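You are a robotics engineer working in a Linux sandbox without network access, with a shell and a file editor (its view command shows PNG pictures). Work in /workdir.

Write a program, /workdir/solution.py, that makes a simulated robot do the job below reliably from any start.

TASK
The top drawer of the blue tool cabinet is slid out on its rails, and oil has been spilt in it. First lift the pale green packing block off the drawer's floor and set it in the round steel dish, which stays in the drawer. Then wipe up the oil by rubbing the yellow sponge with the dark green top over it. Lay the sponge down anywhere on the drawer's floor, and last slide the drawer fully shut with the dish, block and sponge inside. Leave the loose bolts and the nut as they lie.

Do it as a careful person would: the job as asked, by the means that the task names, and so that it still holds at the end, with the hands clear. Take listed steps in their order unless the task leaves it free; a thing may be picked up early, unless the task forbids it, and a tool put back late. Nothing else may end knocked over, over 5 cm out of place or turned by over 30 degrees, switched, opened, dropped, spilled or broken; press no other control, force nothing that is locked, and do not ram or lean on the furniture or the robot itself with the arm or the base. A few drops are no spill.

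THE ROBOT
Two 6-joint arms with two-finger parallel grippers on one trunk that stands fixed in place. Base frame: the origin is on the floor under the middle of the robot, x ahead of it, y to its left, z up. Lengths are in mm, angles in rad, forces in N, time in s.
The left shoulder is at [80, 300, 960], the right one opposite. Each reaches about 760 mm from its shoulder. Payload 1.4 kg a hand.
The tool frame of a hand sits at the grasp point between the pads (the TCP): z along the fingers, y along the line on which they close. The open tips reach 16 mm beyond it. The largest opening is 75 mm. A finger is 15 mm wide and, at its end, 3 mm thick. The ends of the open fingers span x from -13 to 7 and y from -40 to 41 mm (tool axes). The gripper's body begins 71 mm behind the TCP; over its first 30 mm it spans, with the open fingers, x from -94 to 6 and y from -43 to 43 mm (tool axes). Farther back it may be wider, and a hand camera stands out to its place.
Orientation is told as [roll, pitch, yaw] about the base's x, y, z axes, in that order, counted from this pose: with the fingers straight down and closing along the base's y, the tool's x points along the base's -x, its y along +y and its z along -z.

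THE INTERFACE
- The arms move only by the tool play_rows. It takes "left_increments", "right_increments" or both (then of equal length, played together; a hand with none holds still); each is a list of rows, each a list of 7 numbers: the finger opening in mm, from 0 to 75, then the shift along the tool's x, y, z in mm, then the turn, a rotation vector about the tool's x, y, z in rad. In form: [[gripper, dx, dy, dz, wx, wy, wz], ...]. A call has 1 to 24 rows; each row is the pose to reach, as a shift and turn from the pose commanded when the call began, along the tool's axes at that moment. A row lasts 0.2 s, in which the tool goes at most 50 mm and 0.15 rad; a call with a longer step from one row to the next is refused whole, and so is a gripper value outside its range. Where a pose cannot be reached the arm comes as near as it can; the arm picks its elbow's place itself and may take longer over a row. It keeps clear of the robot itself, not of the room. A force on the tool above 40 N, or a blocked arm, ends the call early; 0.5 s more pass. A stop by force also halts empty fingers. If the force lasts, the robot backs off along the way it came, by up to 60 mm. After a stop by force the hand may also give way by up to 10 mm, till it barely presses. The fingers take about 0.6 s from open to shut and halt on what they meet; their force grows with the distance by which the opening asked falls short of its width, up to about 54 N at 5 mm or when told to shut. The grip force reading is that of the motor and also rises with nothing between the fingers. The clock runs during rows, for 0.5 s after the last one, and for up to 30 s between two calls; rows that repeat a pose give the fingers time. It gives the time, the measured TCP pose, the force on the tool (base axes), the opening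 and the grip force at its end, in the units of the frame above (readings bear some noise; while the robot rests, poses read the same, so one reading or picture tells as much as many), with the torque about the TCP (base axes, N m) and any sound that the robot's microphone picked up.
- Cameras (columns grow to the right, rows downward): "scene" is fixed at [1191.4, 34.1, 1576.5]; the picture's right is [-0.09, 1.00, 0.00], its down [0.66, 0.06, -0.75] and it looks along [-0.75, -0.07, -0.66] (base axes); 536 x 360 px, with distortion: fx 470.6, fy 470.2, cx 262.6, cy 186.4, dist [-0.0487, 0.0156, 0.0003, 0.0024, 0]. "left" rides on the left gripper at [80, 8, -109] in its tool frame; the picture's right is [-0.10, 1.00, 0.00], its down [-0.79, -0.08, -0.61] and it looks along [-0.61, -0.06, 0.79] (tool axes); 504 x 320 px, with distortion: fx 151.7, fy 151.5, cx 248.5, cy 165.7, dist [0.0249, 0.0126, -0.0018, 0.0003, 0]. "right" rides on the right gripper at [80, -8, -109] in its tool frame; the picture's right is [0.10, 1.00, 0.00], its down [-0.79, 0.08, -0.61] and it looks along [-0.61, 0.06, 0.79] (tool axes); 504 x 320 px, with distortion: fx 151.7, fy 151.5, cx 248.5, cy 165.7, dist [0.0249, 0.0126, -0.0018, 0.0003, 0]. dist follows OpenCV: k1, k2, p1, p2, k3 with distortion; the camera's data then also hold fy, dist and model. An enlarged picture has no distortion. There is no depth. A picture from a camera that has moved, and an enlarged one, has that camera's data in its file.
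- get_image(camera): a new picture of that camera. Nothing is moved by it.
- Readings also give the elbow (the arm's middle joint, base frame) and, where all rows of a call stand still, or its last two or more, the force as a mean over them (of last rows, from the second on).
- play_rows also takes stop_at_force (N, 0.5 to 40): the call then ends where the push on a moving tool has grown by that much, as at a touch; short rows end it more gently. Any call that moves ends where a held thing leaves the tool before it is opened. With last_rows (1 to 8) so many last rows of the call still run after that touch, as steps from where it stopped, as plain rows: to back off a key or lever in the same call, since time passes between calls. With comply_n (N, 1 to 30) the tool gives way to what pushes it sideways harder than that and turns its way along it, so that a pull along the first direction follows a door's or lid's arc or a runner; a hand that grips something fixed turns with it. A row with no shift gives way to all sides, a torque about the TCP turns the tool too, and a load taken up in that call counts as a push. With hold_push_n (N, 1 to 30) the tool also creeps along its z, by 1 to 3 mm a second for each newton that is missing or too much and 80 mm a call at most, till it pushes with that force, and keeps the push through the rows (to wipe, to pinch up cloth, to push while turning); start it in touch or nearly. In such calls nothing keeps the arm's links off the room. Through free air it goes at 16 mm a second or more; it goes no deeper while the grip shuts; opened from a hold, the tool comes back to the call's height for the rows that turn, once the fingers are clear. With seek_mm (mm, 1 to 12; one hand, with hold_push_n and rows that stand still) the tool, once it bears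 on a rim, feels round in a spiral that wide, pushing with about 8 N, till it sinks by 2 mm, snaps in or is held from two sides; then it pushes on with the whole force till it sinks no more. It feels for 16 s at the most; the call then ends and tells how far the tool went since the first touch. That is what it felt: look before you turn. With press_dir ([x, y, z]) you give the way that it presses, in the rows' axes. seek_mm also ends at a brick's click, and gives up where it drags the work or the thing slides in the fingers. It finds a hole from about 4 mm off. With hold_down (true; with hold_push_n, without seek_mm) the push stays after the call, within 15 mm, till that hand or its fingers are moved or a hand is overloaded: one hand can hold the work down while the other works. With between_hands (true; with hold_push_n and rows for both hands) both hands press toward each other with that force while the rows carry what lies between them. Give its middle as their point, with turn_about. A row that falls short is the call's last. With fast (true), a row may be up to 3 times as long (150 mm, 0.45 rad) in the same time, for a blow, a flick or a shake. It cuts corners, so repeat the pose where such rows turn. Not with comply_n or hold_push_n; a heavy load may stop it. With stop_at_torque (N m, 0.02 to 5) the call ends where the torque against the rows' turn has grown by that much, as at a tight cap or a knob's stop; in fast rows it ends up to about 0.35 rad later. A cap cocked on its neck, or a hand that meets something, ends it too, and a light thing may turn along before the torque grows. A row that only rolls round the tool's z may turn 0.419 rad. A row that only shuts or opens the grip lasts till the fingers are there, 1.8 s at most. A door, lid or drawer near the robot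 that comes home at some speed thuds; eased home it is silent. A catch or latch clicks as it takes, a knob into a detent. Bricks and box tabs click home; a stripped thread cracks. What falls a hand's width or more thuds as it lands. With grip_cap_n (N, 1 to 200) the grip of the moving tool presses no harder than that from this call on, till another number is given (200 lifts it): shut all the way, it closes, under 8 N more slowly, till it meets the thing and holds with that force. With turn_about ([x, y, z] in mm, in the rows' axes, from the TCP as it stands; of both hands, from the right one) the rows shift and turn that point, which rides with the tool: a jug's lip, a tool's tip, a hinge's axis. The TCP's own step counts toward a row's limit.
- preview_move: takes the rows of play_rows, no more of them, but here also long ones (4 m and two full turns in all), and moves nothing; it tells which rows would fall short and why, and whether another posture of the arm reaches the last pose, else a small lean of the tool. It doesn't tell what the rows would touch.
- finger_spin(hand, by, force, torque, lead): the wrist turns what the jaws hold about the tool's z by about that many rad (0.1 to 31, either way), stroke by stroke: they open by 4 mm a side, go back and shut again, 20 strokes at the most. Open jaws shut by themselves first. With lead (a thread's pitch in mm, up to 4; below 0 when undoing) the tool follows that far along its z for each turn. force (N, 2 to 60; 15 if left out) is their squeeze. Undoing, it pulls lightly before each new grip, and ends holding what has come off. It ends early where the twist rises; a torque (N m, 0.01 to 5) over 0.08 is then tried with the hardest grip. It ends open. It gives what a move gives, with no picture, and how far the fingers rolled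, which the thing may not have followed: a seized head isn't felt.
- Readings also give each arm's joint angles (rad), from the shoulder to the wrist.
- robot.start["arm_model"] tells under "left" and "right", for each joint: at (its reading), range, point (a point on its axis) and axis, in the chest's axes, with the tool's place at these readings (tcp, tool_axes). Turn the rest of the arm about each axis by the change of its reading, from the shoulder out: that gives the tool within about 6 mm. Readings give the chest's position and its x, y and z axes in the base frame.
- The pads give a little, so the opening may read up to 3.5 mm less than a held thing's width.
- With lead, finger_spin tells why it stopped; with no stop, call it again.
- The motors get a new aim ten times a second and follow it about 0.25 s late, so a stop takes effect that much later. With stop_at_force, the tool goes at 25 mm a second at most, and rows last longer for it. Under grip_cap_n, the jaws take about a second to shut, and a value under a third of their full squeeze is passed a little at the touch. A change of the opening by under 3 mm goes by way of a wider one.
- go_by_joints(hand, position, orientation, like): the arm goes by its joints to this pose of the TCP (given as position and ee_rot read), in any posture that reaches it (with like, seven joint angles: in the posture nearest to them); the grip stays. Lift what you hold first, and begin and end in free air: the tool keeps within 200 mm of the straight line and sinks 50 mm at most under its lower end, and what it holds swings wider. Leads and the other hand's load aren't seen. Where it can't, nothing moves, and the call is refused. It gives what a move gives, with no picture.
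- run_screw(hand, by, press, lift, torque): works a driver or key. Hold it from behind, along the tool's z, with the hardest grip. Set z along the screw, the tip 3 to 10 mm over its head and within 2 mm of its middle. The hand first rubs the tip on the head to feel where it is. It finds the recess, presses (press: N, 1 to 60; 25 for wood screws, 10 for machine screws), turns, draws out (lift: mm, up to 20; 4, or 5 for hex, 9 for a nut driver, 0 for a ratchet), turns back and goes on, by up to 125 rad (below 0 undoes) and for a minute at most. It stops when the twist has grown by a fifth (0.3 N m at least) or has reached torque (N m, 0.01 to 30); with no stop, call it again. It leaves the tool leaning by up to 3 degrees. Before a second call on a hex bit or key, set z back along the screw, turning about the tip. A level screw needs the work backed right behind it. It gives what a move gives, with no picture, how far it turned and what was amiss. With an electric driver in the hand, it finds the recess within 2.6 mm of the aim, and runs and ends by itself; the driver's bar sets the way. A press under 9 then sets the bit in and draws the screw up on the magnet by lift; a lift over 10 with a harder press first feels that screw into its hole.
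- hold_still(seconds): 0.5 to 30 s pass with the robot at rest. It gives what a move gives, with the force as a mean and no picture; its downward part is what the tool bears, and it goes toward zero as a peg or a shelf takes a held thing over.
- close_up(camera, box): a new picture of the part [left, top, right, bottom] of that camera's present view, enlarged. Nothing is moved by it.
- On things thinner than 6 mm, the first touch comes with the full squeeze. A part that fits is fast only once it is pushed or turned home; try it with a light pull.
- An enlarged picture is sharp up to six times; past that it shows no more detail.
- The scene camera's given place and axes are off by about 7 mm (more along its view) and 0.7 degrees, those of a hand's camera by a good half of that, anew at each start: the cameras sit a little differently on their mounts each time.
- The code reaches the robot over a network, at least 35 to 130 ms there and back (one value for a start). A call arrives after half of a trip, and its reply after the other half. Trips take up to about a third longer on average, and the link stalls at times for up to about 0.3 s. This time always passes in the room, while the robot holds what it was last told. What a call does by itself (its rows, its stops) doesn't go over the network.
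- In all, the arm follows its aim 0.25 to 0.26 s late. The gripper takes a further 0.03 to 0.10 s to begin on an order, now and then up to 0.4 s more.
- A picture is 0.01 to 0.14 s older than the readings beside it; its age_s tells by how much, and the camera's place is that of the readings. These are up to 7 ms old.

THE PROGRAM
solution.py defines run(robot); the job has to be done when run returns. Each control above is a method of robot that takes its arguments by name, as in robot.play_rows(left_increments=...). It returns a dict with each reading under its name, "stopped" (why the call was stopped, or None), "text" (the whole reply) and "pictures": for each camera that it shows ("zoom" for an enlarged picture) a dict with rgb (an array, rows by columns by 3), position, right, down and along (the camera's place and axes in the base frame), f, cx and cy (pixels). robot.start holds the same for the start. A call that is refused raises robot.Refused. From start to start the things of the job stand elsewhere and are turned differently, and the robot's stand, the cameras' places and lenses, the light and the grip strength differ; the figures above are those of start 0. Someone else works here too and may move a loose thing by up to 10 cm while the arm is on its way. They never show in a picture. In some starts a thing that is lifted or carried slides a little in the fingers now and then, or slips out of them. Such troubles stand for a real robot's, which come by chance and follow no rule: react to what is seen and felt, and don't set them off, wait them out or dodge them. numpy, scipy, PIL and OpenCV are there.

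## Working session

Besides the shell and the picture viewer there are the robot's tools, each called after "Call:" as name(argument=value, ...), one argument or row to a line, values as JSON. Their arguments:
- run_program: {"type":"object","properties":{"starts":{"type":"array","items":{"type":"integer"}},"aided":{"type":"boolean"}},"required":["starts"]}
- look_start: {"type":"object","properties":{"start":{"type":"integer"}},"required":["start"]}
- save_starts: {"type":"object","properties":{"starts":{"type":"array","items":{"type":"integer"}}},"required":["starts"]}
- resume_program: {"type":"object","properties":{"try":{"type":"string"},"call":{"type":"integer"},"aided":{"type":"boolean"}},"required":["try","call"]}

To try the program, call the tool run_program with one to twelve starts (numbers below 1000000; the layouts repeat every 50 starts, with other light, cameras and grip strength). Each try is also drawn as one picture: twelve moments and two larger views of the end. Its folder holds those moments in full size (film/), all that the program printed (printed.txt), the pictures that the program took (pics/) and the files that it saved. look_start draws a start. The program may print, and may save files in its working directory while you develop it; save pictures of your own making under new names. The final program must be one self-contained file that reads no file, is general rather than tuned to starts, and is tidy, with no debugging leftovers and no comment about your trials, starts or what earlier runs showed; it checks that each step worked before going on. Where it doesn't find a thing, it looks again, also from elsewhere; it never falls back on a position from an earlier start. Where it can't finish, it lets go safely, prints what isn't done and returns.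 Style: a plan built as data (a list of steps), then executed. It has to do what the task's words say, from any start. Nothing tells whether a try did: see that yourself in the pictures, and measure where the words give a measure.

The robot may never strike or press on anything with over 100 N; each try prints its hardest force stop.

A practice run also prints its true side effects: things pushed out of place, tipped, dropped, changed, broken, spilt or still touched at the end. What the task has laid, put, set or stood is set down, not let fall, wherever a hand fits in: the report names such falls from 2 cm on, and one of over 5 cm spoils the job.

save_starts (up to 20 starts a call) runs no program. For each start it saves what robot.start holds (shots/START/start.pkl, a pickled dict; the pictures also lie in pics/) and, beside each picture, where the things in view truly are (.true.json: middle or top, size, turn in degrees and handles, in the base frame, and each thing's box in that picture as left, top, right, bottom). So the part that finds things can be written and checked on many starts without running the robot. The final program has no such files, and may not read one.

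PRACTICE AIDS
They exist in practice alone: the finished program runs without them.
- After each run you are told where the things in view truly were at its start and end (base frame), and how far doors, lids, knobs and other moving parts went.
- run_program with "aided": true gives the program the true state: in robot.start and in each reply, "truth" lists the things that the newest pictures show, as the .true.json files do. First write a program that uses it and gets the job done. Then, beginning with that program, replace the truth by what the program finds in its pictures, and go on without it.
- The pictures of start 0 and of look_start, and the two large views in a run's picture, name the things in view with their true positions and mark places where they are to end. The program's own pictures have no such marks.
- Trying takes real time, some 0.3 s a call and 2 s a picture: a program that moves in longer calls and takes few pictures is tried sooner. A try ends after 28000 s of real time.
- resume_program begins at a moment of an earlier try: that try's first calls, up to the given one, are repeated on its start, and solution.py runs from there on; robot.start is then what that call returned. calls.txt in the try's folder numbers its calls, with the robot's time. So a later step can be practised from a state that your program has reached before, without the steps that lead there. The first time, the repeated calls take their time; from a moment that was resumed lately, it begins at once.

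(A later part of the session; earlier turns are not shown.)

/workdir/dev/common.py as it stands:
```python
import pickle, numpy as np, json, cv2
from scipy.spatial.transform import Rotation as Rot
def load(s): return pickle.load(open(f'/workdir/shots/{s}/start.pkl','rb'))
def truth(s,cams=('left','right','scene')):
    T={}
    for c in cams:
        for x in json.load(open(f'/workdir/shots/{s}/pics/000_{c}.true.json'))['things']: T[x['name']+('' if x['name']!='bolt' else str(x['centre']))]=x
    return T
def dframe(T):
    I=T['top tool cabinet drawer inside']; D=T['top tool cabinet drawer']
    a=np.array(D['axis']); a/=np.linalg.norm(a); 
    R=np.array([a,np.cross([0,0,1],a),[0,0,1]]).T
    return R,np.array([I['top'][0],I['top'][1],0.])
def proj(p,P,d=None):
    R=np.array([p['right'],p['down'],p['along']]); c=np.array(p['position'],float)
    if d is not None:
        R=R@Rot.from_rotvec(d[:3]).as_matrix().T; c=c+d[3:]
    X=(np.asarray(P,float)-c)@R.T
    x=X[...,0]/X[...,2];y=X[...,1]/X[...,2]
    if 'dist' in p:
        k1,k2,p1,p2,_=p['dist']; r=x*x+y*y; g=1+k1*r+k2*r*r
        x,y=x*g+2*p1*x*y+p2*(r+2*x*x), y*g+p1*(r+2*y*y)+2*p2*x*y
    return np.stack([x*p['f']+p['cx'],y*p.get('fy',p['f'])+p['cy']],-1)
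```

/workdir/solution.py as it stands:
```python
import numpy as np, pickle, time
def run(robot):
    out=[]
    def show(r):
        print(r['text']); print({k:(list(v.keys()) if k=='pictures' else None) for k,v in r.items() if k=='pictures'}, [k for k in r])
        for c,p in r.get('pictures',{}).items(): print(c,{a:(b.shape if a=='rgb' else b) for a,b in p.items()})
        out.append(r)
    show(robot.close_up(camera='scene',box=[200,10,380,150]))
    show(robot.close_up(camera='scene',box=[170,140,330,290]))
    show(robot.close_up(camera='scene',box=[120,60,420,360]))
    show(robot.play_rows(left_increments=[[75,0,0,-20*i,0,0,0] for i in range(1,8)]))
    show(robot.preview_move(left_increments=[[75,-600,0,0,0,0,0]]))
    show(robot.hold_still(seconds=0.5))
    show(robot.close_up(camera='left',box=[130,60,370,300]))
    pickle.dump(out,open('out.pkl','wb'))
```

View /workdir/dev/v.png

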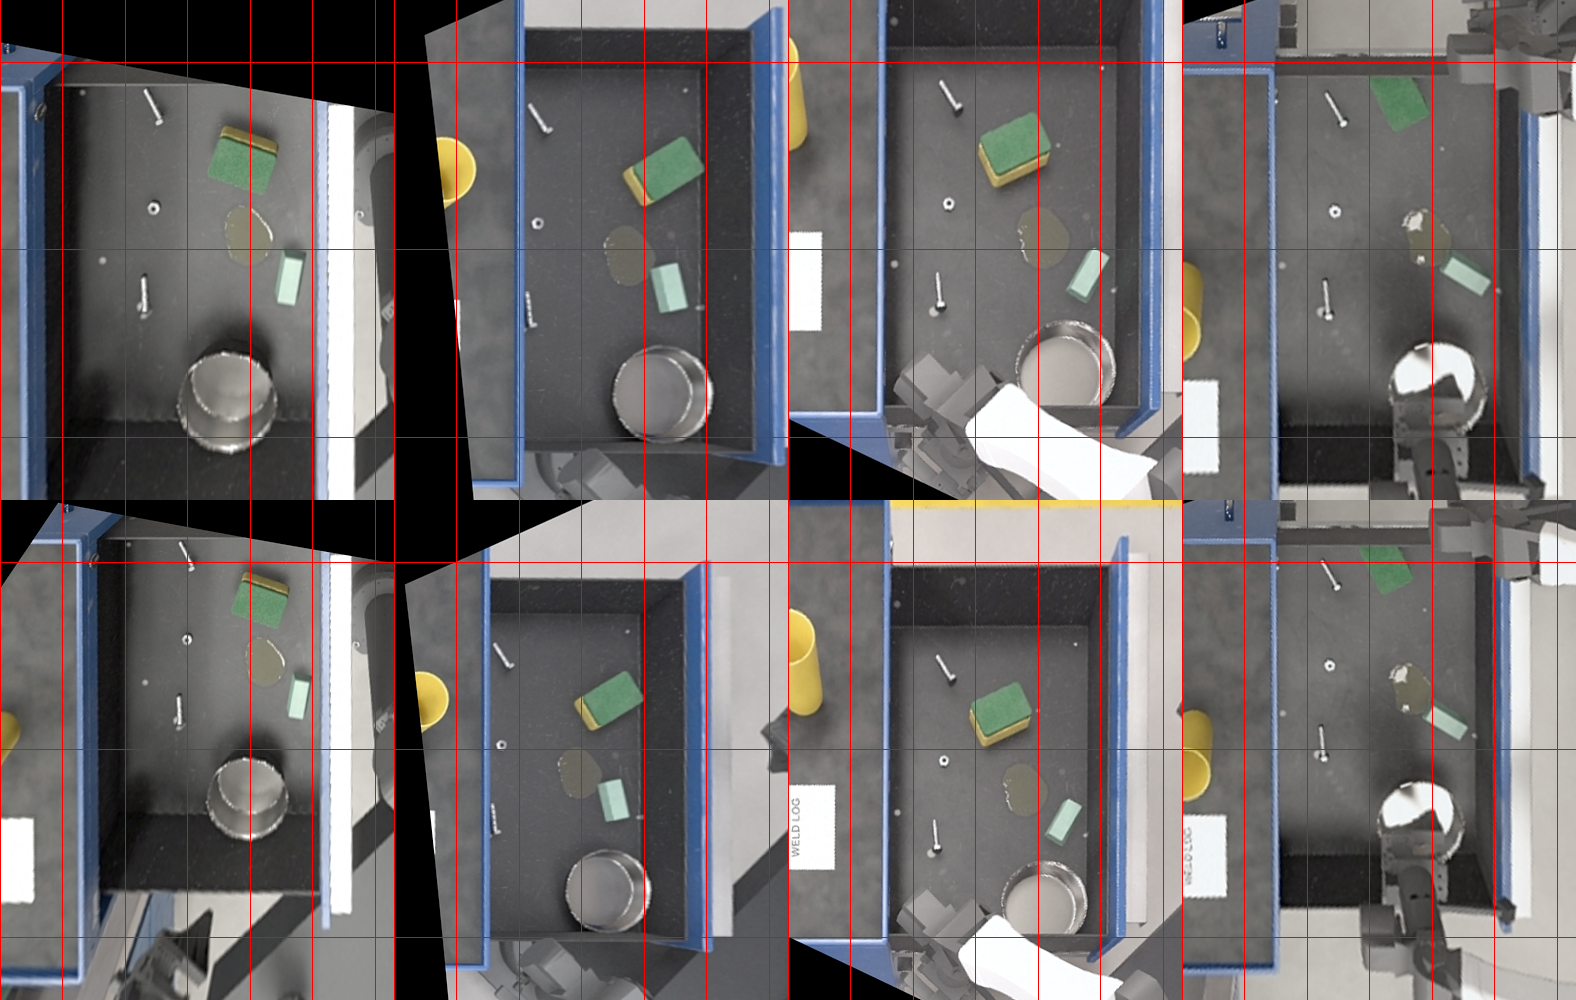

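```bash
cd /workdir/dev; cat > fitdims.py <<'E'
from common import *
from scipy.optimize import least_squares
def pin(p):
    K=np.array([[p['f'],0,p['cx']],[0,p['fy'],p['cy']],[0,0,1]]);K2=K.copy();K2[1,1]=p['f']
    im=cv2.undistort(p['rgb'],K,np.array(p['dist']),None,K2)
    q={k:p[k] for k in('position','right','down','along','f','cx','cy')}; return im,q
def wb(im):
    f=im.astype(np.float32); m=f.mean(2); ok=(m>40)&(m<230)&(np.ptp(f,axis=2)<0.25*m)
    g=np.median(f[ok]/m[ok,None],0); return f/g
def blue(f):
    b=(f[...,2]-f[...,0])/(f[...,2]+f[...,0]+20); 
    b=np.where(f[...,2]>f[...,1],b,0)
    return np.clip((b-0.06)/0.12,0,1)
names='ui uo zp hp zw hw uc zc hc w zh hh uh'.split()
x0=np.array([203,218,928,318,905,302,-172,965,345,12,915,295,255.])
def box(a,b): return np.array([[x,y,z] for x in a for y in b[0] for z in b[1]],float)
def render(q,R,o,d,x,S=3,shape=(360,536)):
    ui,uo,zp,hp,zw,hw,uc,zc,hc,w,zh,hh,uh=x
    cu=((q['position']-o)@R)[0]
    parts=[[(box((uc-450,uc),((-hc,hc),(700,zc))),255),(box((uc-450+w,uc-w),((-hc+w,hc-w),(zc,zc))),0)],
      [(box((uc,ui),((-hw,hw),(790,zw))),0)],[(box((ui,uo),((-hp,hp),(785,zp))),255)],[(box((uo,uh),((-hh,hh),(zh-15,zh))),0)]]
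    k=int(np.searchsorted([uc,ui,uo],cu))
    order=list(range(0,k))+list(range(3,k,-1))+[k]
    im=np.zeros((shape[0]*S,shape[1]*S),np.uint8)
    for i in order:
        for B,c in parts[i]:
            px=(proj(q,B@R.T+o,d)+0.5)*S-0.5
            cv2.fillConvexPoly(im,cv2.convexHull((px*16).astype(np.int32)),c,cv2.LINE_8,4)
    return cv2.resize(im,shape[::-1],interpolation=cv2.INTER_AREA).astype(np.float32)/255
def cent(m,near):
    n,l,st,c=cv2.connectedComponentsWithStats(m.astype(np.uint8))
    ii=[i for i in range(1,n) if st[i,4]>60]
    if not ii: return None,0
    i=min(ii,key=lambda i:np.linalg.norm(c[i]-near)); return c[i],st[i,4]
D=[]
for s in range(50):
    im,q=pin(load(s)['pictures']['scene']);T=truth(s);R,o=dframe(T);f=wb(im)
    r,g,b=f[...,0],f[...,1],f[...,2]
    pts=[]
    B=T['packing block']; Rb=Rot.from_euler('z',B['yaw'],degrees=True).as_matrix()
    V=np.vstack([box((-36,36),((-20,20),(-8,-8))),box((-30,30),((-14,14),(8,8)))])@Rb.T+B['centre']
    items=[(V,(g>r*1.12)&(b>r*1.03)&(g>b)&(g>50))]
    C=np.array(T['sponge']['corners'])[:,:2]; C=C-C.mean(0)+T['sponge']['centre'][:2]
    items.append((np.c_[C,np.full(4,826)],(g>r*1.3)&(g>b*1.2)))
    if 'index card' in T:
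        B=T['index card']; Rb=Rot.from_euler('z',B['yaw'],degrees=True).as_matrix()
        items.append((box((-63.5,63.5),((-38,38),(1,1)))@Rb.T+B['centre'],cv2.morphologyEx((f.min(2)>150).astype(np.uint8),cv2.MORPH_CLOSE,np.ones((5,5)))))
    for V,m in items:
        h=cv2.convexHull(proj(q,V).astype(np.float32)); M=cv2.moments(h); c=np.array([M['m10'],M['m01']])/M['m00']
        cc,A=cent(m,c)
        if cc is not None and np.linalg.norm(cc-c)<22 and 0.85<A/M['m00']<1.2: pts.append((V,cc))
    D.append(dict(q=q,R=R,o=o,bl=blue(f),pts=pts,d=np.zeros(6),im=im))
def rpts(e,d):
    out=[d/np.array([.008]*3+[6]*3)]
    for V,cc in e['pts']:
        M=cv2.moments(cv2.convexHull(proj(e['q'],V,d).astype(np.float32))); out.append((np.array([M['m10'],M['m01']])/M['m00']-cc)/0.4)
    return np.concatenate(out)
st=np.array([.002]*3+[2]*3)
def jac(f,x,st): 
    return np.stack([(f(x+h)-f(x-h))/2/h.sum() for h in np.diag(st)],1)
for e in D:
    for _ in range(3): e['d']=e['d']-np.linalg.lstsq(jac(lambda d:rpts(e,d),e['d'],st),rpts(e,e['d']),rcond=None)[0]
D=[e for e in D if len(e['pts'])>=2][::1]; print(len(D))
x=x0.copy()
for sig in (3,2,1.5,1,1,1):
    H=np.eye(13)/20**2; g=(x-x0)/20**2; keep=[]
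    for e in D:
        G=lambda im:cv2.GaussianBlur(im,(0,0),sig)
        r0=G(render(e['q'],e['R'],e['o'],e['d'],x)); band=(r0>.03)&(r0<.97); ob=G(e['bl'])[band]
        f=lambda z:G(render(e['q'],e['R'],e['o'],z[:6],z[6:]))[band]
        J=jac(f,np.r_[e['d'],x],np.r_[st,np.full(13,1.5)]); r=r0[band]-ob
        w=1/(1+(r/0.2)**2)/(0.2*sig*6)**2
        Jp=jac(lambda d:rpts(e,d),e['d'],st); 
        A=J.T@(J*w[:,None]); b=J.T@(r*w); A[:6,:6]+=Jp.T@Jp; b[:6]+=Jp.T@rpts(e,e['d'])
        Ai=np.linalg.inv(A[:6,:6]); H+=A[6:,6:]-A[6:,:6]@Ai@A[:6,6:]; g+=b[6:]-A[6:,:6]@Ai@b[:6]; keep.append((Ai,A[:6,6:],b[:6]))
    dx=-np.linalg.solve(H,g); x+=dx
    for e,(Ai,B,b) in zip(D,keep): e['d']=e['d']-Ai@(b+B@dx)
    print(dict(zip(names,x.round(1).tolist())),flush=True)
print(np.std([e['d'] for e in D],0))
ims=[]
for e in D[:24:6]:
    im=cv2.resize(e['im'][:,:,::-1],None,fx=1.5,fy=1.5); r=cv2.resize(render(e['q'],e['R'],e['o'],e['d'],x),None,fx=1.5,fy=1.5)>.5
    im[cv2.Canny(r.astype(np.uint8)*255,50,100)>0]=(0,0,255); ims.append(im)
cv2.imwrite('v.png',np.vstack([np.hstack(ims[:2]),np.hstack(ims[2:])]))
E
time python3 fitdims.py
```

```text
39
{'ui': 203.7, 'uo': 218.4, 'zp': 931.0, 'hp': 315.4, 'zw': 899.9, 'hw': 302.3, 'uc': -170.6, 'zc': 964.2, 'hc': 341.7, 'w': 10.0, 'zh': 921.5, 'hh': 298.3, 'uh': 255.0}
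{'ui': 203.8, 'uo': 218.6, 'zp': 931.5, 'hp': 314.6, 'zw': 898.3, 'hw': 302.5, 'uc': -169.7, 'zc': 963.9, 'hc': 339.9, 'w': 8.5, 'zh': 923.8, 'hh': 299.3, 'uh': 254.9}
{'ui': 203.8, 'uo': 218.8, 'zp': 931.5, 'hp': 314.2, 'zw': 897.9, 'hw': 302.5, 'uc': -169.2, 'zc': 963.9, 'hc': 338.5, 'w': 7.2, 'zh': 926.0, 'hh': 300.6, 'uh': 254.8}
{'ui': 203.7, 'uo': 218.9, 'zp': 931.5, 'hp': 314.2, 'zw': 897.9, 'hw': 302.6, 'uc': -168.9, 'zc': 963.8, 'hc': 337.7, 'w': 6.3, 'zh': 927.7, 'hh': 301.5, 'uh': 254.3}
{'ui': 203.6, 'uo': 218.9, 'zp': 931.6, 'hp': 314.2, 'zw': 898.0, 'hw': 302.6, 'uc': -168.4, 'zc': 963.5, 'hc': 336.6, 'w': 5.4, 'zh': 929.1, 'hh': 302.1, 'uh': 255.6}
{'ui': 203.5, 'uo': 218.8, 'zp': 931.7, 'hp': 314.2, 'zw': 898.2, 'hw': 302.6, 'uc': -167.8, 'zc': 963.1, 'hc': 335.4, 'w': 4.6, 'zh': 929.5, 'hh': 302.1, 'uh': 256.9}
[0.00808198 0.0067492  0.00764423 6.23762322 5.94601324 5.53657254]
real	0m28.796s
user	0m48.847s
sys	0m0.943s
```

View /workdir/dev/v.png

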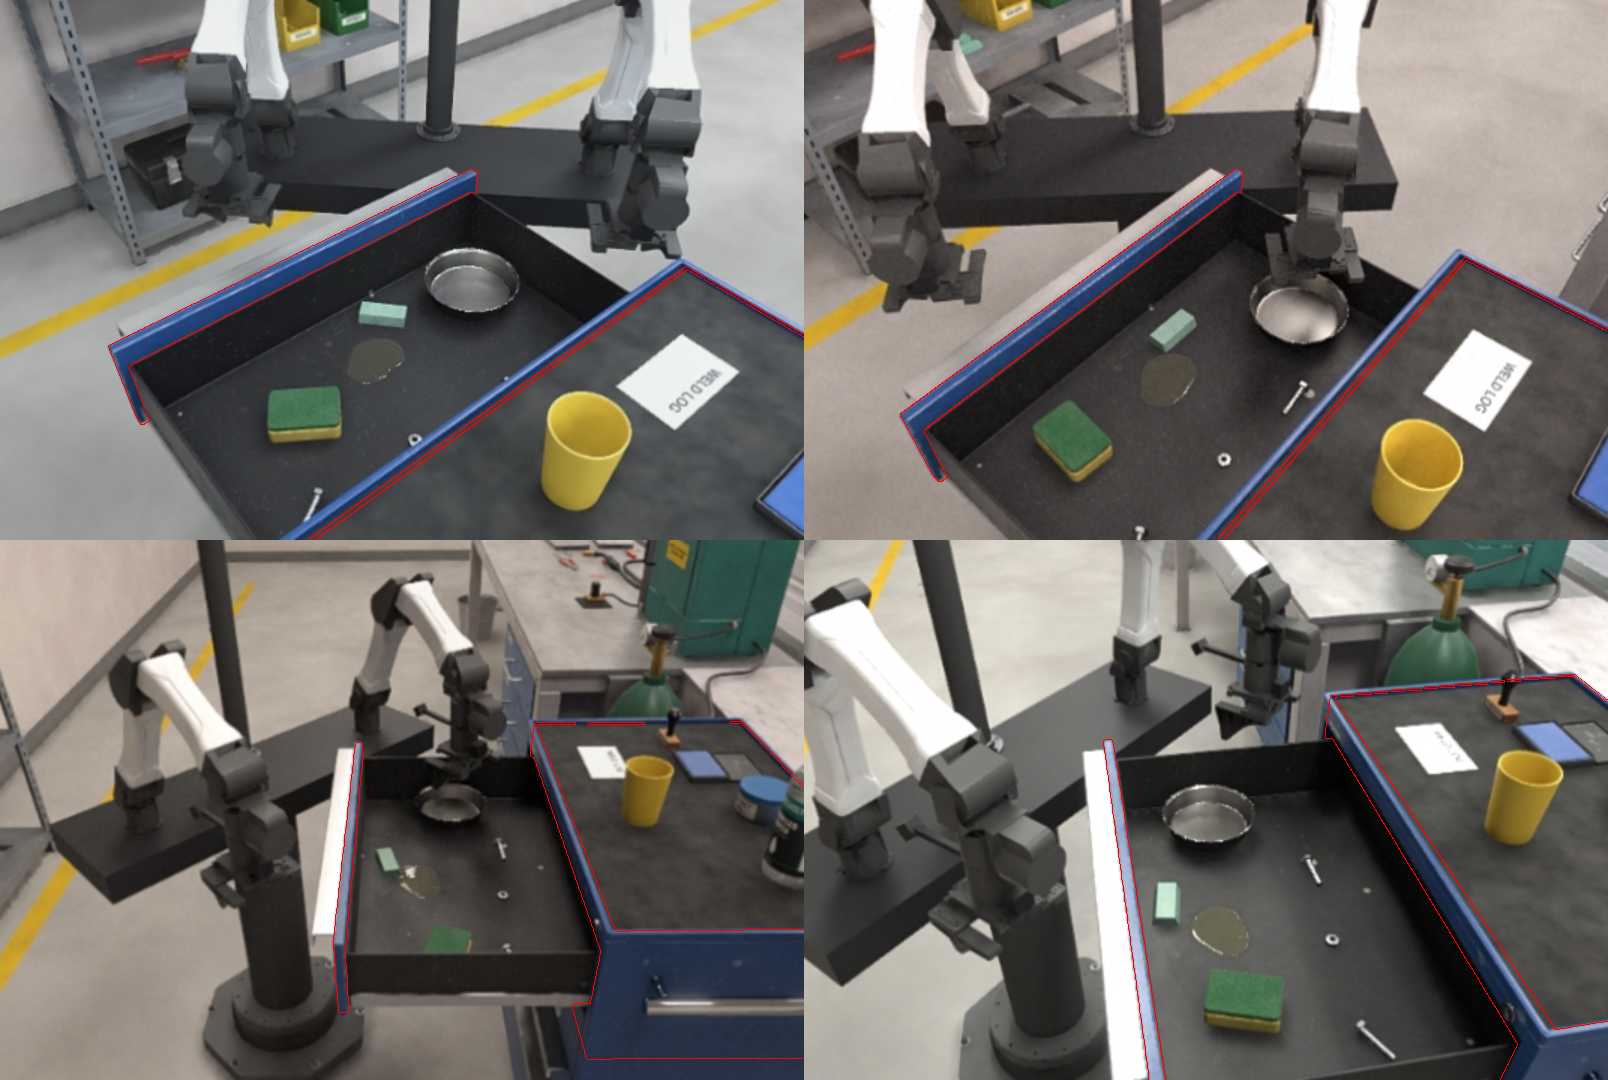

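```bash
cd /workdir/dev; python3 - <<'E'
s=open('fitdims.py').read()
s=s.replace("""[(box((uc-450,uc),((-hc,hc),(700,zc))),255),(box((uc-450+w,uc-w),((-hc+w,hc-w),(zc,zc))),0)]""",
"""[(box((uc-450,uc),((-hc,hc),(700,960))),255),(box((uc-450,uc-w),((-hc+w,hc-w),(960,960))),0),(box((uc-w,uc),((-hc,hc),(960,zc))),255),(box((uc-400,uc),((hc-w,hc),(960,zc))),255),(box((uc-400,uc),((-hc,w-hc),(960,zc))),255)]""")
s=s.replace("x0=np.array([203,218,928,318,905,302,-172,965,345,12,915,295,255.])","x0=np.array([203,218,931,314,898,302,-172,972,342,12,920,295,255.])")
open('fitdims.py','w').write(s)
E
python3 fitdims.py; python3 - <<'E'
import sys; sys.path.insert(0,'/workdir/dev')
from common import *
for s in range(50):
    T=truth(s);R,o=dframe(T); sp=T['sponge']
    C=(np.array(sp['corners'])-o)@R; c=(np.array(sp['centre'])-o)@R
    e=[C[1]-C[0],C[2]-C[1]]; e=max(e,key=lambda x:np.linalg.norm(x[:2]))
    oth={n:((np.array(x['centre'])-o)@R).round().tolist()+[x['size']] for n,x in T.items() if 'size' in x and 'centre' in x and not n.startswith(('pack','steel','bolt','nut'))}
    if C[:,0].max()>165 or C[:,1].max()>265: print(s,c[:2].round(),'ang',round(np.degrees(np.arctan2(e[1],e[0]))%180),'umax',C[:,0].max().round(),'vmax',C[:,1].max().round())
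    if s in(1,12,26,35): print(oth)
E
```

```text
39
{'ui': 204.1, 'uo': 218.4, 'zp': 931.6, 'hp': 313.9, 'zw': 897.2, 'hw': 302.0, 'uc': -171.0, 'zc': 970.8, 'hc': 339.3, 'w': 8.1, 'zh': 923.1, 'hh': 296.7, 'uh': 255.0}
{'ui': 204.2, 'uo': 218.7, 'zp': 931.5, 'hp': 313.8, 'zw': 897.0, 'hw': 301.9, 'uc': -170.5, 'zc': 971.5, 'hc': 337.2, 'w': 5.3, 'zh': 923.4, 'hh': 296.6, 'uh': 255.0}
{'ui': 204.0, 'uo': 218.7, 'zp': 931.6, 'hp': 313.9, 'zw': 897.4, 'hw': 302.1, 'uc': -170.1, 'zc': 972.6, 'hc': 335.7, 'w': 3.2, 'zh': 924.3, 'hh': 296.8, 'uh': 253.6}
{'ui': 203.7, 'uo': 218.7, 'zp': 931.9, 'hp': 314.0, 'zw': 897.9, 'hw': 302.2, 'uc': -169.8, 'zc': 973.9, 'hc': 334.5, 'w': 1.5, 'zh': 926.9, 'hh': 298.0, 'uh': 255.1}
{'ui': 203.6, 'uo': 218.8, 'zp': 931.9, 'hp': 314.0, 'zw': 898.2, 'hw': 302.2, 'uc': -169.5, 'zc': 974.7, 'hc': 333.3, 'w': 0.1, 'zh': 928.2, 'hh': 298.6, 'uh': 255.4}
{'ui': 203.5, 'uo': 218.8, 'zp': 932.0, 'hp': 314.2, 'zw': 898.5, 'hw': 302.4, 'uc': -168.8, 'zc': 974.5, 'hc': 332.7, 'w': -0.9, 'zh': 928.9, 'hh': 299.2, 'uh': 255.6}
[8.74571631e-03 6.28322438e-03 8.08069700e-03 5.94828189e+00
 6.72807510e+00 5.81876309e+00]
1 [159. 200.] ang 33 umax 221.0 vmax 250.0
{'index card': [-274.0, -160.0, 961.0, [127.0, 76.0, 2.0]], 'plastic cup': [-284.0, 40.0, 1010.0, [74.0, 72.0, 100.0]]}
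2 [ 69. 229.] ang 47 umax 122.0 vmax 283.0
6 [111. 228.] ang 103 umax 150.0 vmax 278.0
8 [132. 222.] ang 164 umax 182.0 vmax 264.0
9 [167. 201.] ang 106 umax 205.0 vmax 252.0
10 [ 75. 239.] ang 47 umax 127.0 vmax 292.0
11 [123. 177.] ang 45 umax 176.0 vmax 230.0
12 [ 37. 242.] ang 117 umax 84.0 vmax 296.0
{'index card': [-274.0, -160.0, 961.0, [127.0, 76.0, 2.0]]}
14 [131. 129.] ang 31 umax 185.0 vmax 177.0
18 [127. 256.] ang 62 umax 175.0 vmax 310.0
19 [117. 216.] ang 22 umax 170.0 vmax 260.0
20 [ 84. 220.] ang 57 umax 134.0 vmax 274.0
25 [128. 114.] ang 149 umax 182.0 vmax 163.0
26 [ 34. 225.] ang 61 umax 82.0 vmax 279.0
{'plastic cup': [-284.0, 40.0, 1010.0, [74.0, 72.0, 100.0]]}
27 [ 48. 242.] ang 51 umax 100.0 vmax 296.0
28 [ 39. 231.] ang 100 umax 76.0 vmax 280.0
29 [ 96. 266.] ang 27 umax 149.0 vmax 313.0
30 [129. 205.] ang 66 umax 175.0 vmax 258.0
31 [116. 249.] ang 6 umax 163.0 vmax 284.0
33 [118. 162.] ang 5 umax 165.0 vmax 196.0
34 [ 55. 221.] ang 116 umax 102.0 vmax 274.0
35 [139. 140.] ang 61 umax 187.0 vmax 194.0
{'plastic cup': [-284.0, 40.0, 1010.0, [74.0, 72.0, 100.0]]}
37 [133. 255.] ang 55 umax 184.0 vmax 309.0
38 [115. 216.] ang 51 umax 166.0 vmax 269.0
39 [120. 203.] ang 12 umax 169.0 vmax 241.0
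40 [129. 230.] ang 180 umax 174.0 vmax 260.0
41 [174. 223.] ang 72 umax 221.0 vmax 274.0
43 [132. 255.] ang 32 umax 186.0 vmax 305.0
48 [133. 191.] ang 100 umax 170.0 vmax 240.0
```

```bash
cd /workdir/dev; cat > kin.py <<'E'
import numpy as np
import cv2
from scipy.spatial.transform import Rotation

DOWN = np.diag([-1.0, 1.0, -1.0])


def turn(vector):
    return Rotation.from_rotvec(vector).as_matrix()


def about_z(angle):
    return turn(np.multiply.outer(angle, [0.0, 0.0, 1.0]))


def tool_pose(reply, side):
    rot = Rotation.from_euler("xyz", reply[side + "_ee_rot"]).as_matrix() @ DOWN
    return np.array(reply[side + "_position"], float), rot


class Kinematics:
    """Closed-form kinematics of one arm; a posture is (swing, shoulder, elbow, wrist pitch, wrist yaw, roll)."""

    def __init__(self, start, side):
        model = start["arm_model"][side]
        point = np.array(model["point"]) + start["chest position"]
        axis, at, axes = np.array(model["axis"]), np.array(model["at"]), np.array(model["tool_axes"])
        self.base = np.array([point[0][0], point[0][1], point[1][2]])
        self.offset = np.linalg.norm((point[1] - point[0])[:2])
        upper, fore = point[3] - point[1], point[4] - point[3]
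        self.upper, self.fore = np.linalg.norm(upper), np.linalg.norm(fore)
        self.crook = at[3] - np.arccos(upper @ fore / self.upper / self.fore)
        wrist = point[5] + axis[5] * ((point[6] - point[5]) @ axis[5])
        self.link = np.linalg.norm(wrist - point[4])
        self.tcp = (np.array(model["tcp"]) + start["chest position"] - wrist) @ axes
        limits = np.array(model["range"])[[0, 1, 3, 4, 5, 6]]
        limits[0] = np.sort(limits[0] * axis[0][2])
        limits[2, 0] = self.crook
        limits[4] -= np.pi / 2
        self.limits = limits

    def inverse(self, pos, rot):
        """Postures for TCP poses, and how far (rad) each is from the nearest joint limit."""
        wrist = pos - rot @ self.tcp - self.base
        swing = np.arctan2(wrist[..., 1], wrist[..., 0])
        local = about_z(-swing) @ rot
        pitch = np.arctan2(local[..., 0, 2], local[..., 2, 2]) % (2 * np.pi)
        yaw = np.arcsin(np.clip(local[..., 1, 2], -1, 1))
        roll = np.arctan2(local[..., 1, 0], local[..., 1, 1])
        out = np.hypot(wrist[..., 0], wrist[..., 1]) - self.offset - self.link * np.sin(pitch)
        up = wrist[..., 2] - self.link * np.cos(pitch)
        cosine = (out ** 2 + up ** 2 - self.upper ** 2 - self.fore ** 2) / (2 * self.upper * self.fore)
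        bend = np.arccos(np.clip(cosine, -1, 1))
        shoulder = np.arctan2(out, up) - np.arctan2(self.fore * np.sin(bend), self.upper + self.fore * np.cos(bend))
        elbow = bend + self.crook
        posture = np.stack([swing, shoulder, elbow, pitch - shoulder - elbow, yaw, roll], -1)
        room = np.minimum(posture - self.limits[:, 0], self.limits[:, 1] - posture)
        room[..., 2] = np.where(cosine < 1, room[..., 2] - 0.25, 1 - cosine - 0.25)
        return posture, room.min(-1)

    def forward(self, posture):
        """TCP position and axes, and the shoulder, elbow, pitch joint and wrist points."""
        swing, shoulder, elbow, wrist, yaw, roll = np.moveaxis(posture, -1, 0)

        def along(angle):
            return np.stack([np.sin(angle) * np.cos(swing), np.sin(angle) * np.sin(swing), np.cos(angle)], -1)

        pitch = shoulder + elbow + wrist
        steps = [self.base + self.offset * along(np.full_like(swing, np.pi / 2)), self.upper * along(shoulder),
                 self.fore * along(shoulder + elbow - self.crook), self.link * along(pitch)]
        joints = np.cumsum(np.stack(steps, -2), -2)
        rot = (about_z(swing) @ turn(np.multiply.outer(pitch, [0.0, 1.0, 0.0]))
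               @ turn(np.multiply.outer(yaw, [-1.0, 0.0, 0.0])) @ about_z(roll))
        return joints[..., 3, :] + rot @ self.tcp, rot, joints
E
cat > exp1.py <<'E'

import pickle
def run(robot):
    S=robot.start; last=S; out=[]
    K={s:Kinematics(S,s) for s in('left','right')}
    def go(side,pos,rot,w=75):
        nonlocal last
        p0,r0=tool_pose(last,side); k=K[side]
        q0,_=k.inverse(p0,r0); q1,m=k.inverse(pos,rot); print('margin',m)
        n=int(max(np.abs(q1-q0).max()/0.07,np.linalg.norm(pos-p0)/30))+2
        P,R,_=k.forward(q0+(q1-q0)*np.linspace(0,1,n+1)[1:,None])
        for i in range(0,n,24):
            rows=[[w,*(r0.T@(p-p0)),*Rotation.from_matrix(r0.T@r).as_rotvec()] for p,r in zip(P[i:i+24],R[i:i+24])]
            last=robot.play_rows(**{side+'_increments':np.array(rows).tolist()}); p0,r0=P[i:i+24][-1],R[i:i+24][-1]
        p,r=tool_pose(last,side); print(last['stopped'],(p-pos).round(1),Rotation.from_matrix(r@rot.T).as_rotvec().round(3),last[side+'_force'],last[side+'_joint angles'],k.inverse(p,r)[0].round(3))
    cam=S['pictures']['scene']; C=np.array([cam['right'],cam['down'],cam['along']])
    def zoom(p,h):
        x=C@(p-cam['position']); u=x[:2]/x[2]*cam['f']+[cam['cx'],cam['cy']]; h=h/x[2]*cam['f']
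        b=[max(0,u[0]-1.5*h),max(0,u[1]-h),min(536,u[0]+1.5*h),min(360,u[1]+h)]
        return robot.close_up(camera='scene',box=[int(x) for x in b])['pictures']['zoom']
    sp=[t for t in S['truth'] if t['name']=='sponge'][0]
    out.append(zoom(np.array(sp['centre']),80))
    if abs(sp['centre'][0]-606)<2:
        p,r=tool_pose(last,'right'); go('right',p+[0,0,110],r)
        tgt=np.array([470,-250,1080.]); v=tgt-cam['position']; v/=np.linalg.norm(v)
        z=np.cross(v,[0,0,1]); z/=np.linalg.norm(z); z*=np.sign(z[0]); z=z*0.9-0.43*np.cross(z,v)*np.sign(np.cross(z,v)[2]); z/=np.linalg.norm(z)
        for rot,w in ((np.array([v,np.cross(z,v),z]).T,75),(np.array([np.cross(v,z),v,z]).T,75),(np.array([np.cross(-v,z),-v,z]).T,75),(np.array([v,np.cross(z,v),z]).T,0)):
            go('right',tgt,rot,w); p,r=tool_pose(last,'right'); out.append((zoom(p+r@[0,0,-90],150),p,r))
    pickle.dump(out,open('out.pkl','wb'))
E
python3 - <<'E'
from common import *; from kin import *
for s in (0,1,10):
  S=load(s)
  for side in('left','right'):
    k=Kinematics(S,side); p,r=tool_pose(S,side); q,m=k.inverse(p,r); P,R,J=k.forward(q)
    print(q.round(3),S[side+'_joint angles'],np.abs(P-p).max().round(2),np.abs(R-r).max().round(4),k.tcp.round(1),round(k.link,1),round(k.crook,3))
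E
cat kin.py exp1.py > ../solution.py
```

```text
[ 0.003  0.119  2.076  0.934 -0.005  0.003] [-0.003, 0.136, 0.0, 2.061, 0.932, 1.566, -0.003] 0.0 0.0 [ 39.7   0.  167.3] 74.0 0.24
[ 0.005  0.151  2.055  0.944 -0.004 -0.007] [0.005, 0.14, 0.0, 2.065, 0.946, 1.574, -0.007] 0.0 0.0 [ 46.8  -0.  165.5] 74.0 0.24
[-0.205  0.452  1.644  1.042  0.003 -0.205] [0.204, 0.457, 0.0, 1.635, 1.044, 1.574, 0.204] 0.0 0.0 [ 42.1   0.  166.7] 74.0 0.24
[ 0.003  0.46   1.637  1.038 -0.005 -0.004] [0.003, 0.468, 0.0, 1.627, 1.04, 1.576, -0.003] 0.0 0.0 [ 41.8   0.  166.8] 74.1 0.24
[ 0.004  0.916  0.962  1.264 -0.003  0.006] [-0.003, 0.916, 0.0, 0.96, 1.265, 1.567, -0.005] 0.0 0.0 [ 44.2   0.  166.2] 74.1 0.24
[-0.005  0.46   1.636  1.041 -0.007 -0.005] [-0.005, 0.468, 0.0, 1.627, 1.042, 1.578, -0.005] 0.0 0.0 [ 42.2   0.  166.7] 74.0 0.24
```

Call:
run_program(
  starts=[1,41,9,18,29,37],
  aided=true,
)

```text
start 1: the program ran to its end; ended at 28 s after 11 calls; force stops 0; side effects: sponge was laid on the spill, not wiped over it; picture: runs/006_start1/film.png
truly, at the start (base frame, mm): packing block middle [444.0, 24.0, 803.0], turned 109.0 degrees; steel parts dish middle [377.0, 185.0, 816.0], turned -98.0 degrees; sponge middle [606.0, -186.0, 811.0]; top tool cabinet drawer inside top [577.0, 68.0, 795.0], turned -45.0 degrees; top tool cabinet drawer middle [506.0, -3.0, 838.0], slid to 375.0 (shut 0.0, open 375.0); bolt middle [568.0, 185.0, 803.0], turned -41.0 degrees; nut middle [656.0, 78.0, 799.0], turned -25.0 degrees; index card middle [658.0, 375.0, 961.0], turned -45.0 degrees; second tool cabinet drawer middle [771.0, 262.0, 687.0], slid to 0.0 (shut 0.0, open 375.0); plastic cup middle [806.0, 240.0, 1010.0], turned -45.0 degrees
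truly, at the end (base frame, mm): packing block middle [444.0, 24.0, 803.0], turned 109.0 degrees; steel parts dish middle [377.0, 185.0, 816.0], turned -98.0 degrees; sponge middle [606.0, -186.0, 811.0]; top tool cabinet drawer inside top [577.0, 68.0, 795.0], turned -45.0 degrees; top tool cabinet drawer middle [506.0, -3.0, 838.0], slid to 375.0 (shut 0.0, open 375.0); bolt middle [568.0, 185.0, 803.0], turned -41.0 degrees; nut middle [656.0, 78.0, 799.0], turned -25.0 degrees; index card middle [658.0, 375.0, 961.0], turned -45.0 degrees; second tool cabinet drawer middle [771.0, 262.0, 687.0], slid to 0.0 (shut 0.0, open 375.0); plastic cup middle [806.0, 240.0, 1010.0], turned -45.0 degrees; bolt middle [772.0, -41.0, 803.0], turned -16.0 degrees
truly, parts that move: top tool cabinet drawer slides from 0 (shut) to 375 (open) mm: 375 at the start, 375 to 375 on the way, 375 at the end; second tool cabinet drawer slides from 0 (shut) to 375 (open) mm: 0 at the start, 0 to 0 on the way, 0 at the end
margin 0.07244580570603065
None [-0.1  0.4 -5.6] [-0.     0.016  0.002] [-2.5, -0.3, -3.8] [0.005, 0.449, 0.0, 1.241, 1.461, 1.576, -0.003] [ 0.004  0.44   1.25   1.46  -0.005 -0.005]
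margin 0.6751477214302153
None [0.5 0.5 4.5] [-0.006 -0.008  0.001] [4.8, -2.0, 0.3] [-0.213, -0.045, 0.0, 1.944, 0.164, 0.714, 0.361] [-0.213 -0.051  1.955  0.159  0.858  0.361]
margin 0.6591318333196821
None [-0.7 -0.9  1.1] [ 0.01   0.004 -0.004] [3.6, -0.9, 1.7] [-0.086, -0.236, 0.0, 2.142, 0.096, 0.826, -1.108] [-0.093 -0.232  2.145  0.094  0.752 -1.112]
margin 0.16213046604969739
None [-0.9  0.7  4. ] [-0.014 -0.021  0.001] [-0.6, -0.6, 0.6] [-0.265, -0.037, 0.0, 2.173, -0.049, 0.668, 1.885] [-0.263 -0.045  2.174 -0.046  0.9    1.886]
margin 0.6751477214302153
None [-0.6 -1.  -7. ] [ 0.017  0.019 -0.003] [-2.6, 1.6, -3.0] [-0.222, -0.033, 0.0, 1.976, 0.14, 0.7, 0.379] [-0.221 -0.04   1.986  0.134  0.869  0.379]

start 41: the program ran to its end; ended at 0 s after 1 calls; force stops 0; side effects: sponge was laid on the spill, not wiped over it; picture: runs/006_start41/film.png
truly, at the start (base frame, mm): packing block middle [425.0, -62.0, 803.0], turned -154.0 degrees; steel parts dish middle [361.0, 93.0, 816.0], turned -18.0 degrees; sponge middle [612.0, -284.0, 811.0]; top tool cabinet drawer inside top [577.0, -3.0, 795.0], turned -45.0 degrees; top tool cabinet drawer middle [506.0, -74.0, 838.0], slid to 375.0 (shut 0.0, open 375.0); bolt middle [568.0, 115.0, 803.0], turned -41.0 degrees; index card middle [658.0, 304.0, 961.0], turned -45.0 degrees; rubber stamp middle [707.0, 467.0, 997.0], turned -45.0 degrees
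truly, at the end (base frame, mm): packing block middle [425.0, -62.0, 803.0], turned -154.0 degrees; steel parts dish middle [361.0, 93.0, 816.0], turned -18.0 degrees; sponge middle [612.0, -284.0, 811.0]; top tool cabinet drawer inside top [577.0, -3.0, 795.0], turned -45.0 degrees; top tool cabinet drawer middle [506.0, -74.0, 838.0], slid to 375.0 (shut 0.0, open 375.0); bolt middle [568.0, 115.0, 803.0], turned -41.0 degrees; index card middle [658.0, 304.0, 961.0], turned -45.0 degrees; rubber stamp middle [707.0, 467.0, 997.0], turned -45.0 degrees
truly, parts that move: top tool cabinet drawer slides from 0 (shut) to 375 (open) mm: 375 at the start, 375 to 375 on the way, 375 at the end

start 9: the program ran to its end; ended at 0 s after 1 calls; force stops 0; side effects: sponge was laid on the spill, not wiped over it; picture: runs/006_start9/film.png
truly, at the start (base frame, mm): packing block middle [440.0, 1.0, 803.0], turned 167.0 degrees; steel parts dish middle [338.0, 133.0, 816.0], turned 165.0 degrees; sponge middle [601.0, -192.0, 811.0]; top tool cabinet drawer inside top [577.0, 68.0, 795.0], turned -45.0 degrees; top tool cabinet drawer middle [506.0, -3.0, 838.0], slid to 375.0 (shut 0.0, open 375.0); bolt middle [568.0, 185.0, 803.0], turned -41.0 degrees; nut middle [656.0, 78.0, 799.0], turned -25.0 degrees; index card middle [658.0, 375.0, 961.0], turned -45.0 degrees; second tool cabinet drawer middle [771.0, 262.0, 687.0], slid to 0.0 (shut 0.0, open 375.0); plastic cup middle [806.0, 240.0, 1010.0], turned -45.0 degrees
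truly, at the end (base frame, mm): packing block middle [440.0, 1.0, 803.0], turned 167.0 degrees; steel parts dish middle [338.0, 133.0, 816.0], turned 165.0 degrees; sponge middle [601.0, -192.0, 811.0]; top tool cabinet drawer inside top [577.0, 68.0, 795.0], turned -45.0 degrees; top tool cabinet drawer middle [506.0, -3.0, 838.0], slid to 375.0 (shut 0.0, open 375.0); bolt middle [568.0, 185.0, 803.0], turned -41.0 degrees; nut middle [656.0, 78.0, 799.0], turned -25.0 degrees; index card middle [658.0, 375.0, 961.0], turned -45.0 degrees; second tool cabinet drawer middle [771.0, 262.0, 687.0], slid to 0.0 (shut 0.0, open 375.0); plastic cup middle [806.0, 240.0, 1010.0], turned -45.0 degrees
truly, parts that move: top tool cabinet drawer slides from 0 (shut) to 375 (open) mm: 375 at the start, 375 to 375 on the way, 375 at the end; second tool cabinet drawer slides from 0 (shut) to 375 (open) mm: 0 at the start, 0 to 0 on the way, 0 at the end

start 18: the program ran to its end; ended at 0 s after 1 calls; force stops 0; side effects: sponge was laid on the spill, not wiped over it; picture: runs/006_start18/film.png
truly, at the start (base frame, mm): packing block middle [414.0, 16.0, 803.0], turned -136.0 degrees; steel parts dish middle [366.0, 158.0, 816.0], turned -144.0 degrees; sponge middle [668.0, -203.0, 812.0]; top tool cabinet drawer inside top [577.0, 68.0, 795.0], turned -45.0 degrees; top tool cabinet drawer middle [506.0, -3.0, 838.0], slid to 375.0 (shut 0.0, open 375.0); bolt middle [568.0, 185.0, 803.0], turned -41.0 degrees; nut middle [656.0, 78.0, 799.0], turned -25.0 degrees; index card middle [658.0, 375.0, 961.0], turned -45.0 degrees; second tool cabinet drawer middle [771.0, 262.0, 687.0], slid to 0.0 (shut 0.0, open 375.0); plastic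 cup middle [806.0, 240.0, 1010.0], turned -45.0 degrees
truly, at the end (base frame, mm): packing block middle [414.0, 16.0, 803.0], turned -136.0 degrees; steel parts dish middle [366.0, 158.0, 816.0], turned -144.0 degrees; sponge middle [668.0, -203.0, 812.0]; top tool cabinet drawer inside top [577.0, 68.0, 795.0], turned -45.0 degrees; top tool cabinet drawer middle [506.0, -3.0, 838.0], slid to 375.0 (shut 0.0, open 375.0); bolt middle [568.0, 185.0, 803.0], turned -41.0 degrees; nut middle [656.0, 78.0, 799.0], turned -25.0 degrees; index card middle [658.0, 375.0, 961.0], turned -45.0 degrees; second tool cabinet drawer middle [771.0, 262.0, 687.0], slid to 0.0 (shut 0.0, open 375.0); plastic cup middle [806.0, 240.0, 1010.0], turned -45.0 degrees
truly, parts that move: top tool cabinet drawer slides from 0 (shut) to 375 (open) mm: 375 at the start, 375 to 375 on the way, 375 at the end; second tool cabinet drawer slides from 0 (shut) to 375 (open) mm: 0 at the start, 0 to 0 on the way, 0 at the end

start 29: the program ran to its end; ended at 0 s after 1 calls; force stops 0; side effects: sponge was laid on the spill, not wiped over it; picture: runs/006_start29/film.png
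truly, at the start (base frame, mm): packing block middle [453.0, 152.0, 803.0], turned 73.0 degrees; steel parts dish middle [506.0, 299.0, 816.0], turned 15.0 degrees; sponge middle [510.0, -176.0, 811.0]; top tool cabinet drawer inside top [606.0, 90.0, 795.0], turned -90.0 degrees; top tool cabinet drawer middle [505.0, 90.0, 838.0], slid to 375.0 (shut 0.0, open 375.0); bolt middle [682.0, 180.0, 803.0], turned -86.0 degrees; nut middle [669.0, 41.0, 799.0], turned -70.0 degrees; bolt middle [667.0, -125.0, 803.0], turned -61.0 degrees; index card middle [880.0, 250.0, 961.0], turned -90.0 degrees
truly, at the end (base frame, mm): packing block middle [453.0, 152.0, 803.0], turned 73.0 degrees; steel parts dish middle [506.0, 299.0, 816.0], turned 15.0 degrees; sponge middle [510.0, -176.0, 811.0]; top tool cabinet drawer inside top [606.0, 90.0, 795.0], turned -90.0 degrees; top tool cabinet drawer middle [505.0, 90.0, 838.0], slid to 375.0 (shut 0.0, open 375.0); bolt middle [682.0, 180.0, 803.0], turned -86.0 degrees; nut middle [669.0, 41.0, 799.0], turned -70.0 degrees; bolt middle [667.0, -125.0, 803.0], turned -61.0 degrees; index card middle [880.0, 250.0, 961.0], turned -90.0 degrees
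truly, parts that move: top tool cabinet drawer slides from 0 (shut) to 375 (open) mm: 375 at the start, 375 to 375 on the way, 375 at the end

start 37: the program ran to its end; ended at 0 s after 1 calls; force stops 0; side effects: sponge was laid on the spill, not wiped over it; picture: runs/006_start37/film.png
truly, at the start (base frame, mm): packing block middle [429.0, 18.0, 803.0], turned -45.0 degrees; steel parts dish middle [355.0, 143.0, 816.0], turned -147.0 degrees; sponge middle [663.0, -206.0, 811.0]; top tool cabinet drawer inside top [577.0, 68.0, 795.0], turned -45.0 degrees; top tool cabinet drawer middle [506.0, -3.0, 838.0], slid to 375.0 (shut 0.0, open 375.0); bolt middle [568.0, 185.0, 803.0], turned -41.0 degrees; index card middle [658.0, 375.0, 961.0], turned -45.0 degrees; nut middle [656.0, 78.0, 799.0], turned -25.0 degrees; second tool cabinet drawer middle [771.0, 262.0, 687.0], slid to 0.0 (shut 0.0, open 375.0); plastic cup middle [806.0, 240.0, 1010.0], turned -45.0 degrees
truly, at the end (base frame, mm): packing block middle [429.0, 18.0, 803.0], turned -45.0 degrees; steel parts dish middle [355.0, 143.0, 816.0], turned -147.0 degrees; sponge middle [663.0, -206.0, 811.0]; top tool cabinet drawer inside top [577.0, 68.0, 795.0], turned -45.0 degrees; top tool cabinet drawer middle [506.0, -3.0, 838.0], slid to 375.0 (shut 0.0, open 375.0); bolt middle [568.0, 185.0, 803.0], turned -41.0 degrees; index card middle [658.0, 375.0, 961.0], turned -45.0 degrees; nut middle [656.0, 78.0, 799.0], turned -25.0 degrees; second tool cabinet drawer middle [771.0, 262.0, 687.0], slid to 0.0 (shut 0.0, open 375.0); plastic cup middle [806.0, 240.0, 1010.0], turned -45.0 degrees
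truly, parts that move: top tool cabinet drawer slides from 0 (shut) to 375 (open) mm: 375 at the start, 375 to 375 on the way, 375 at the end; second tool cabinet drawer slides from 0 (shut) to 375 (open) mm: 0 at the start, 0 to 0 on the way, 0 at the end
```

```bash
cd /workdir/dev; cat > v1.py <<'E'
from common import *
ims=[]
for s in (1,41,9,18,29,37):
    o=pickle.load(open(f'../runs/006_start{s}/out.pkl','rb'))
    ims.append(cv2.resize((255*(o[0]['rgb'][:,:,::-1]/255.)**.7).astype(np.uint8),(420,280)))
cv2.imwrite('v.png',np.vstack([np.hstack(ims[:3]),np.hstack(ims[3:])]))
o=pickle.load(open(f'../runs/006_start1/out.pkl','rb'))[1:]
ims=[]
for i,(z,p,r) in enumerate(o):
    a,b=np.meshgrid(np.arange(-150,150,.5),np.arange(-290,40,.5))
    P=np.stack([a*0-(0 if 1 else 44),a,b],-1) if i in(0,3) else np.stack([a,a*0,b],-1)
    q=proj(z,P@r.T+p).astype(np.float32)
    im=cv2.remap((255*(z['rgb'][:,:,::-1]/255.)**.55).astype(np.uint8),q[...,0],q[...,1],cv2.INTER_CUBIC)
    for g in range(-100,150,50): cv2.line(im,((g+150)*2,0),((g+150)*2,700),(0,0,255),1); cv2.putText(im,str(g),((g+150)*2,650),0,.5,(0,0,255))
    for g in range(-250,40,50): cv2.line(im,(0,(g+290)*2),(600,(g+290)*2),(0,0,255),1); cv2.putText(im,str(g),(0,(g+290)*2),0,.5,(0,0,255))
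    ims.append(im)
cv2.imwrite('v2.png',np.vstack([np.hstack(ims[:2]),np.hstack(ims[2:])]))
E
python3 v1.py
```

```text
(no output)
```

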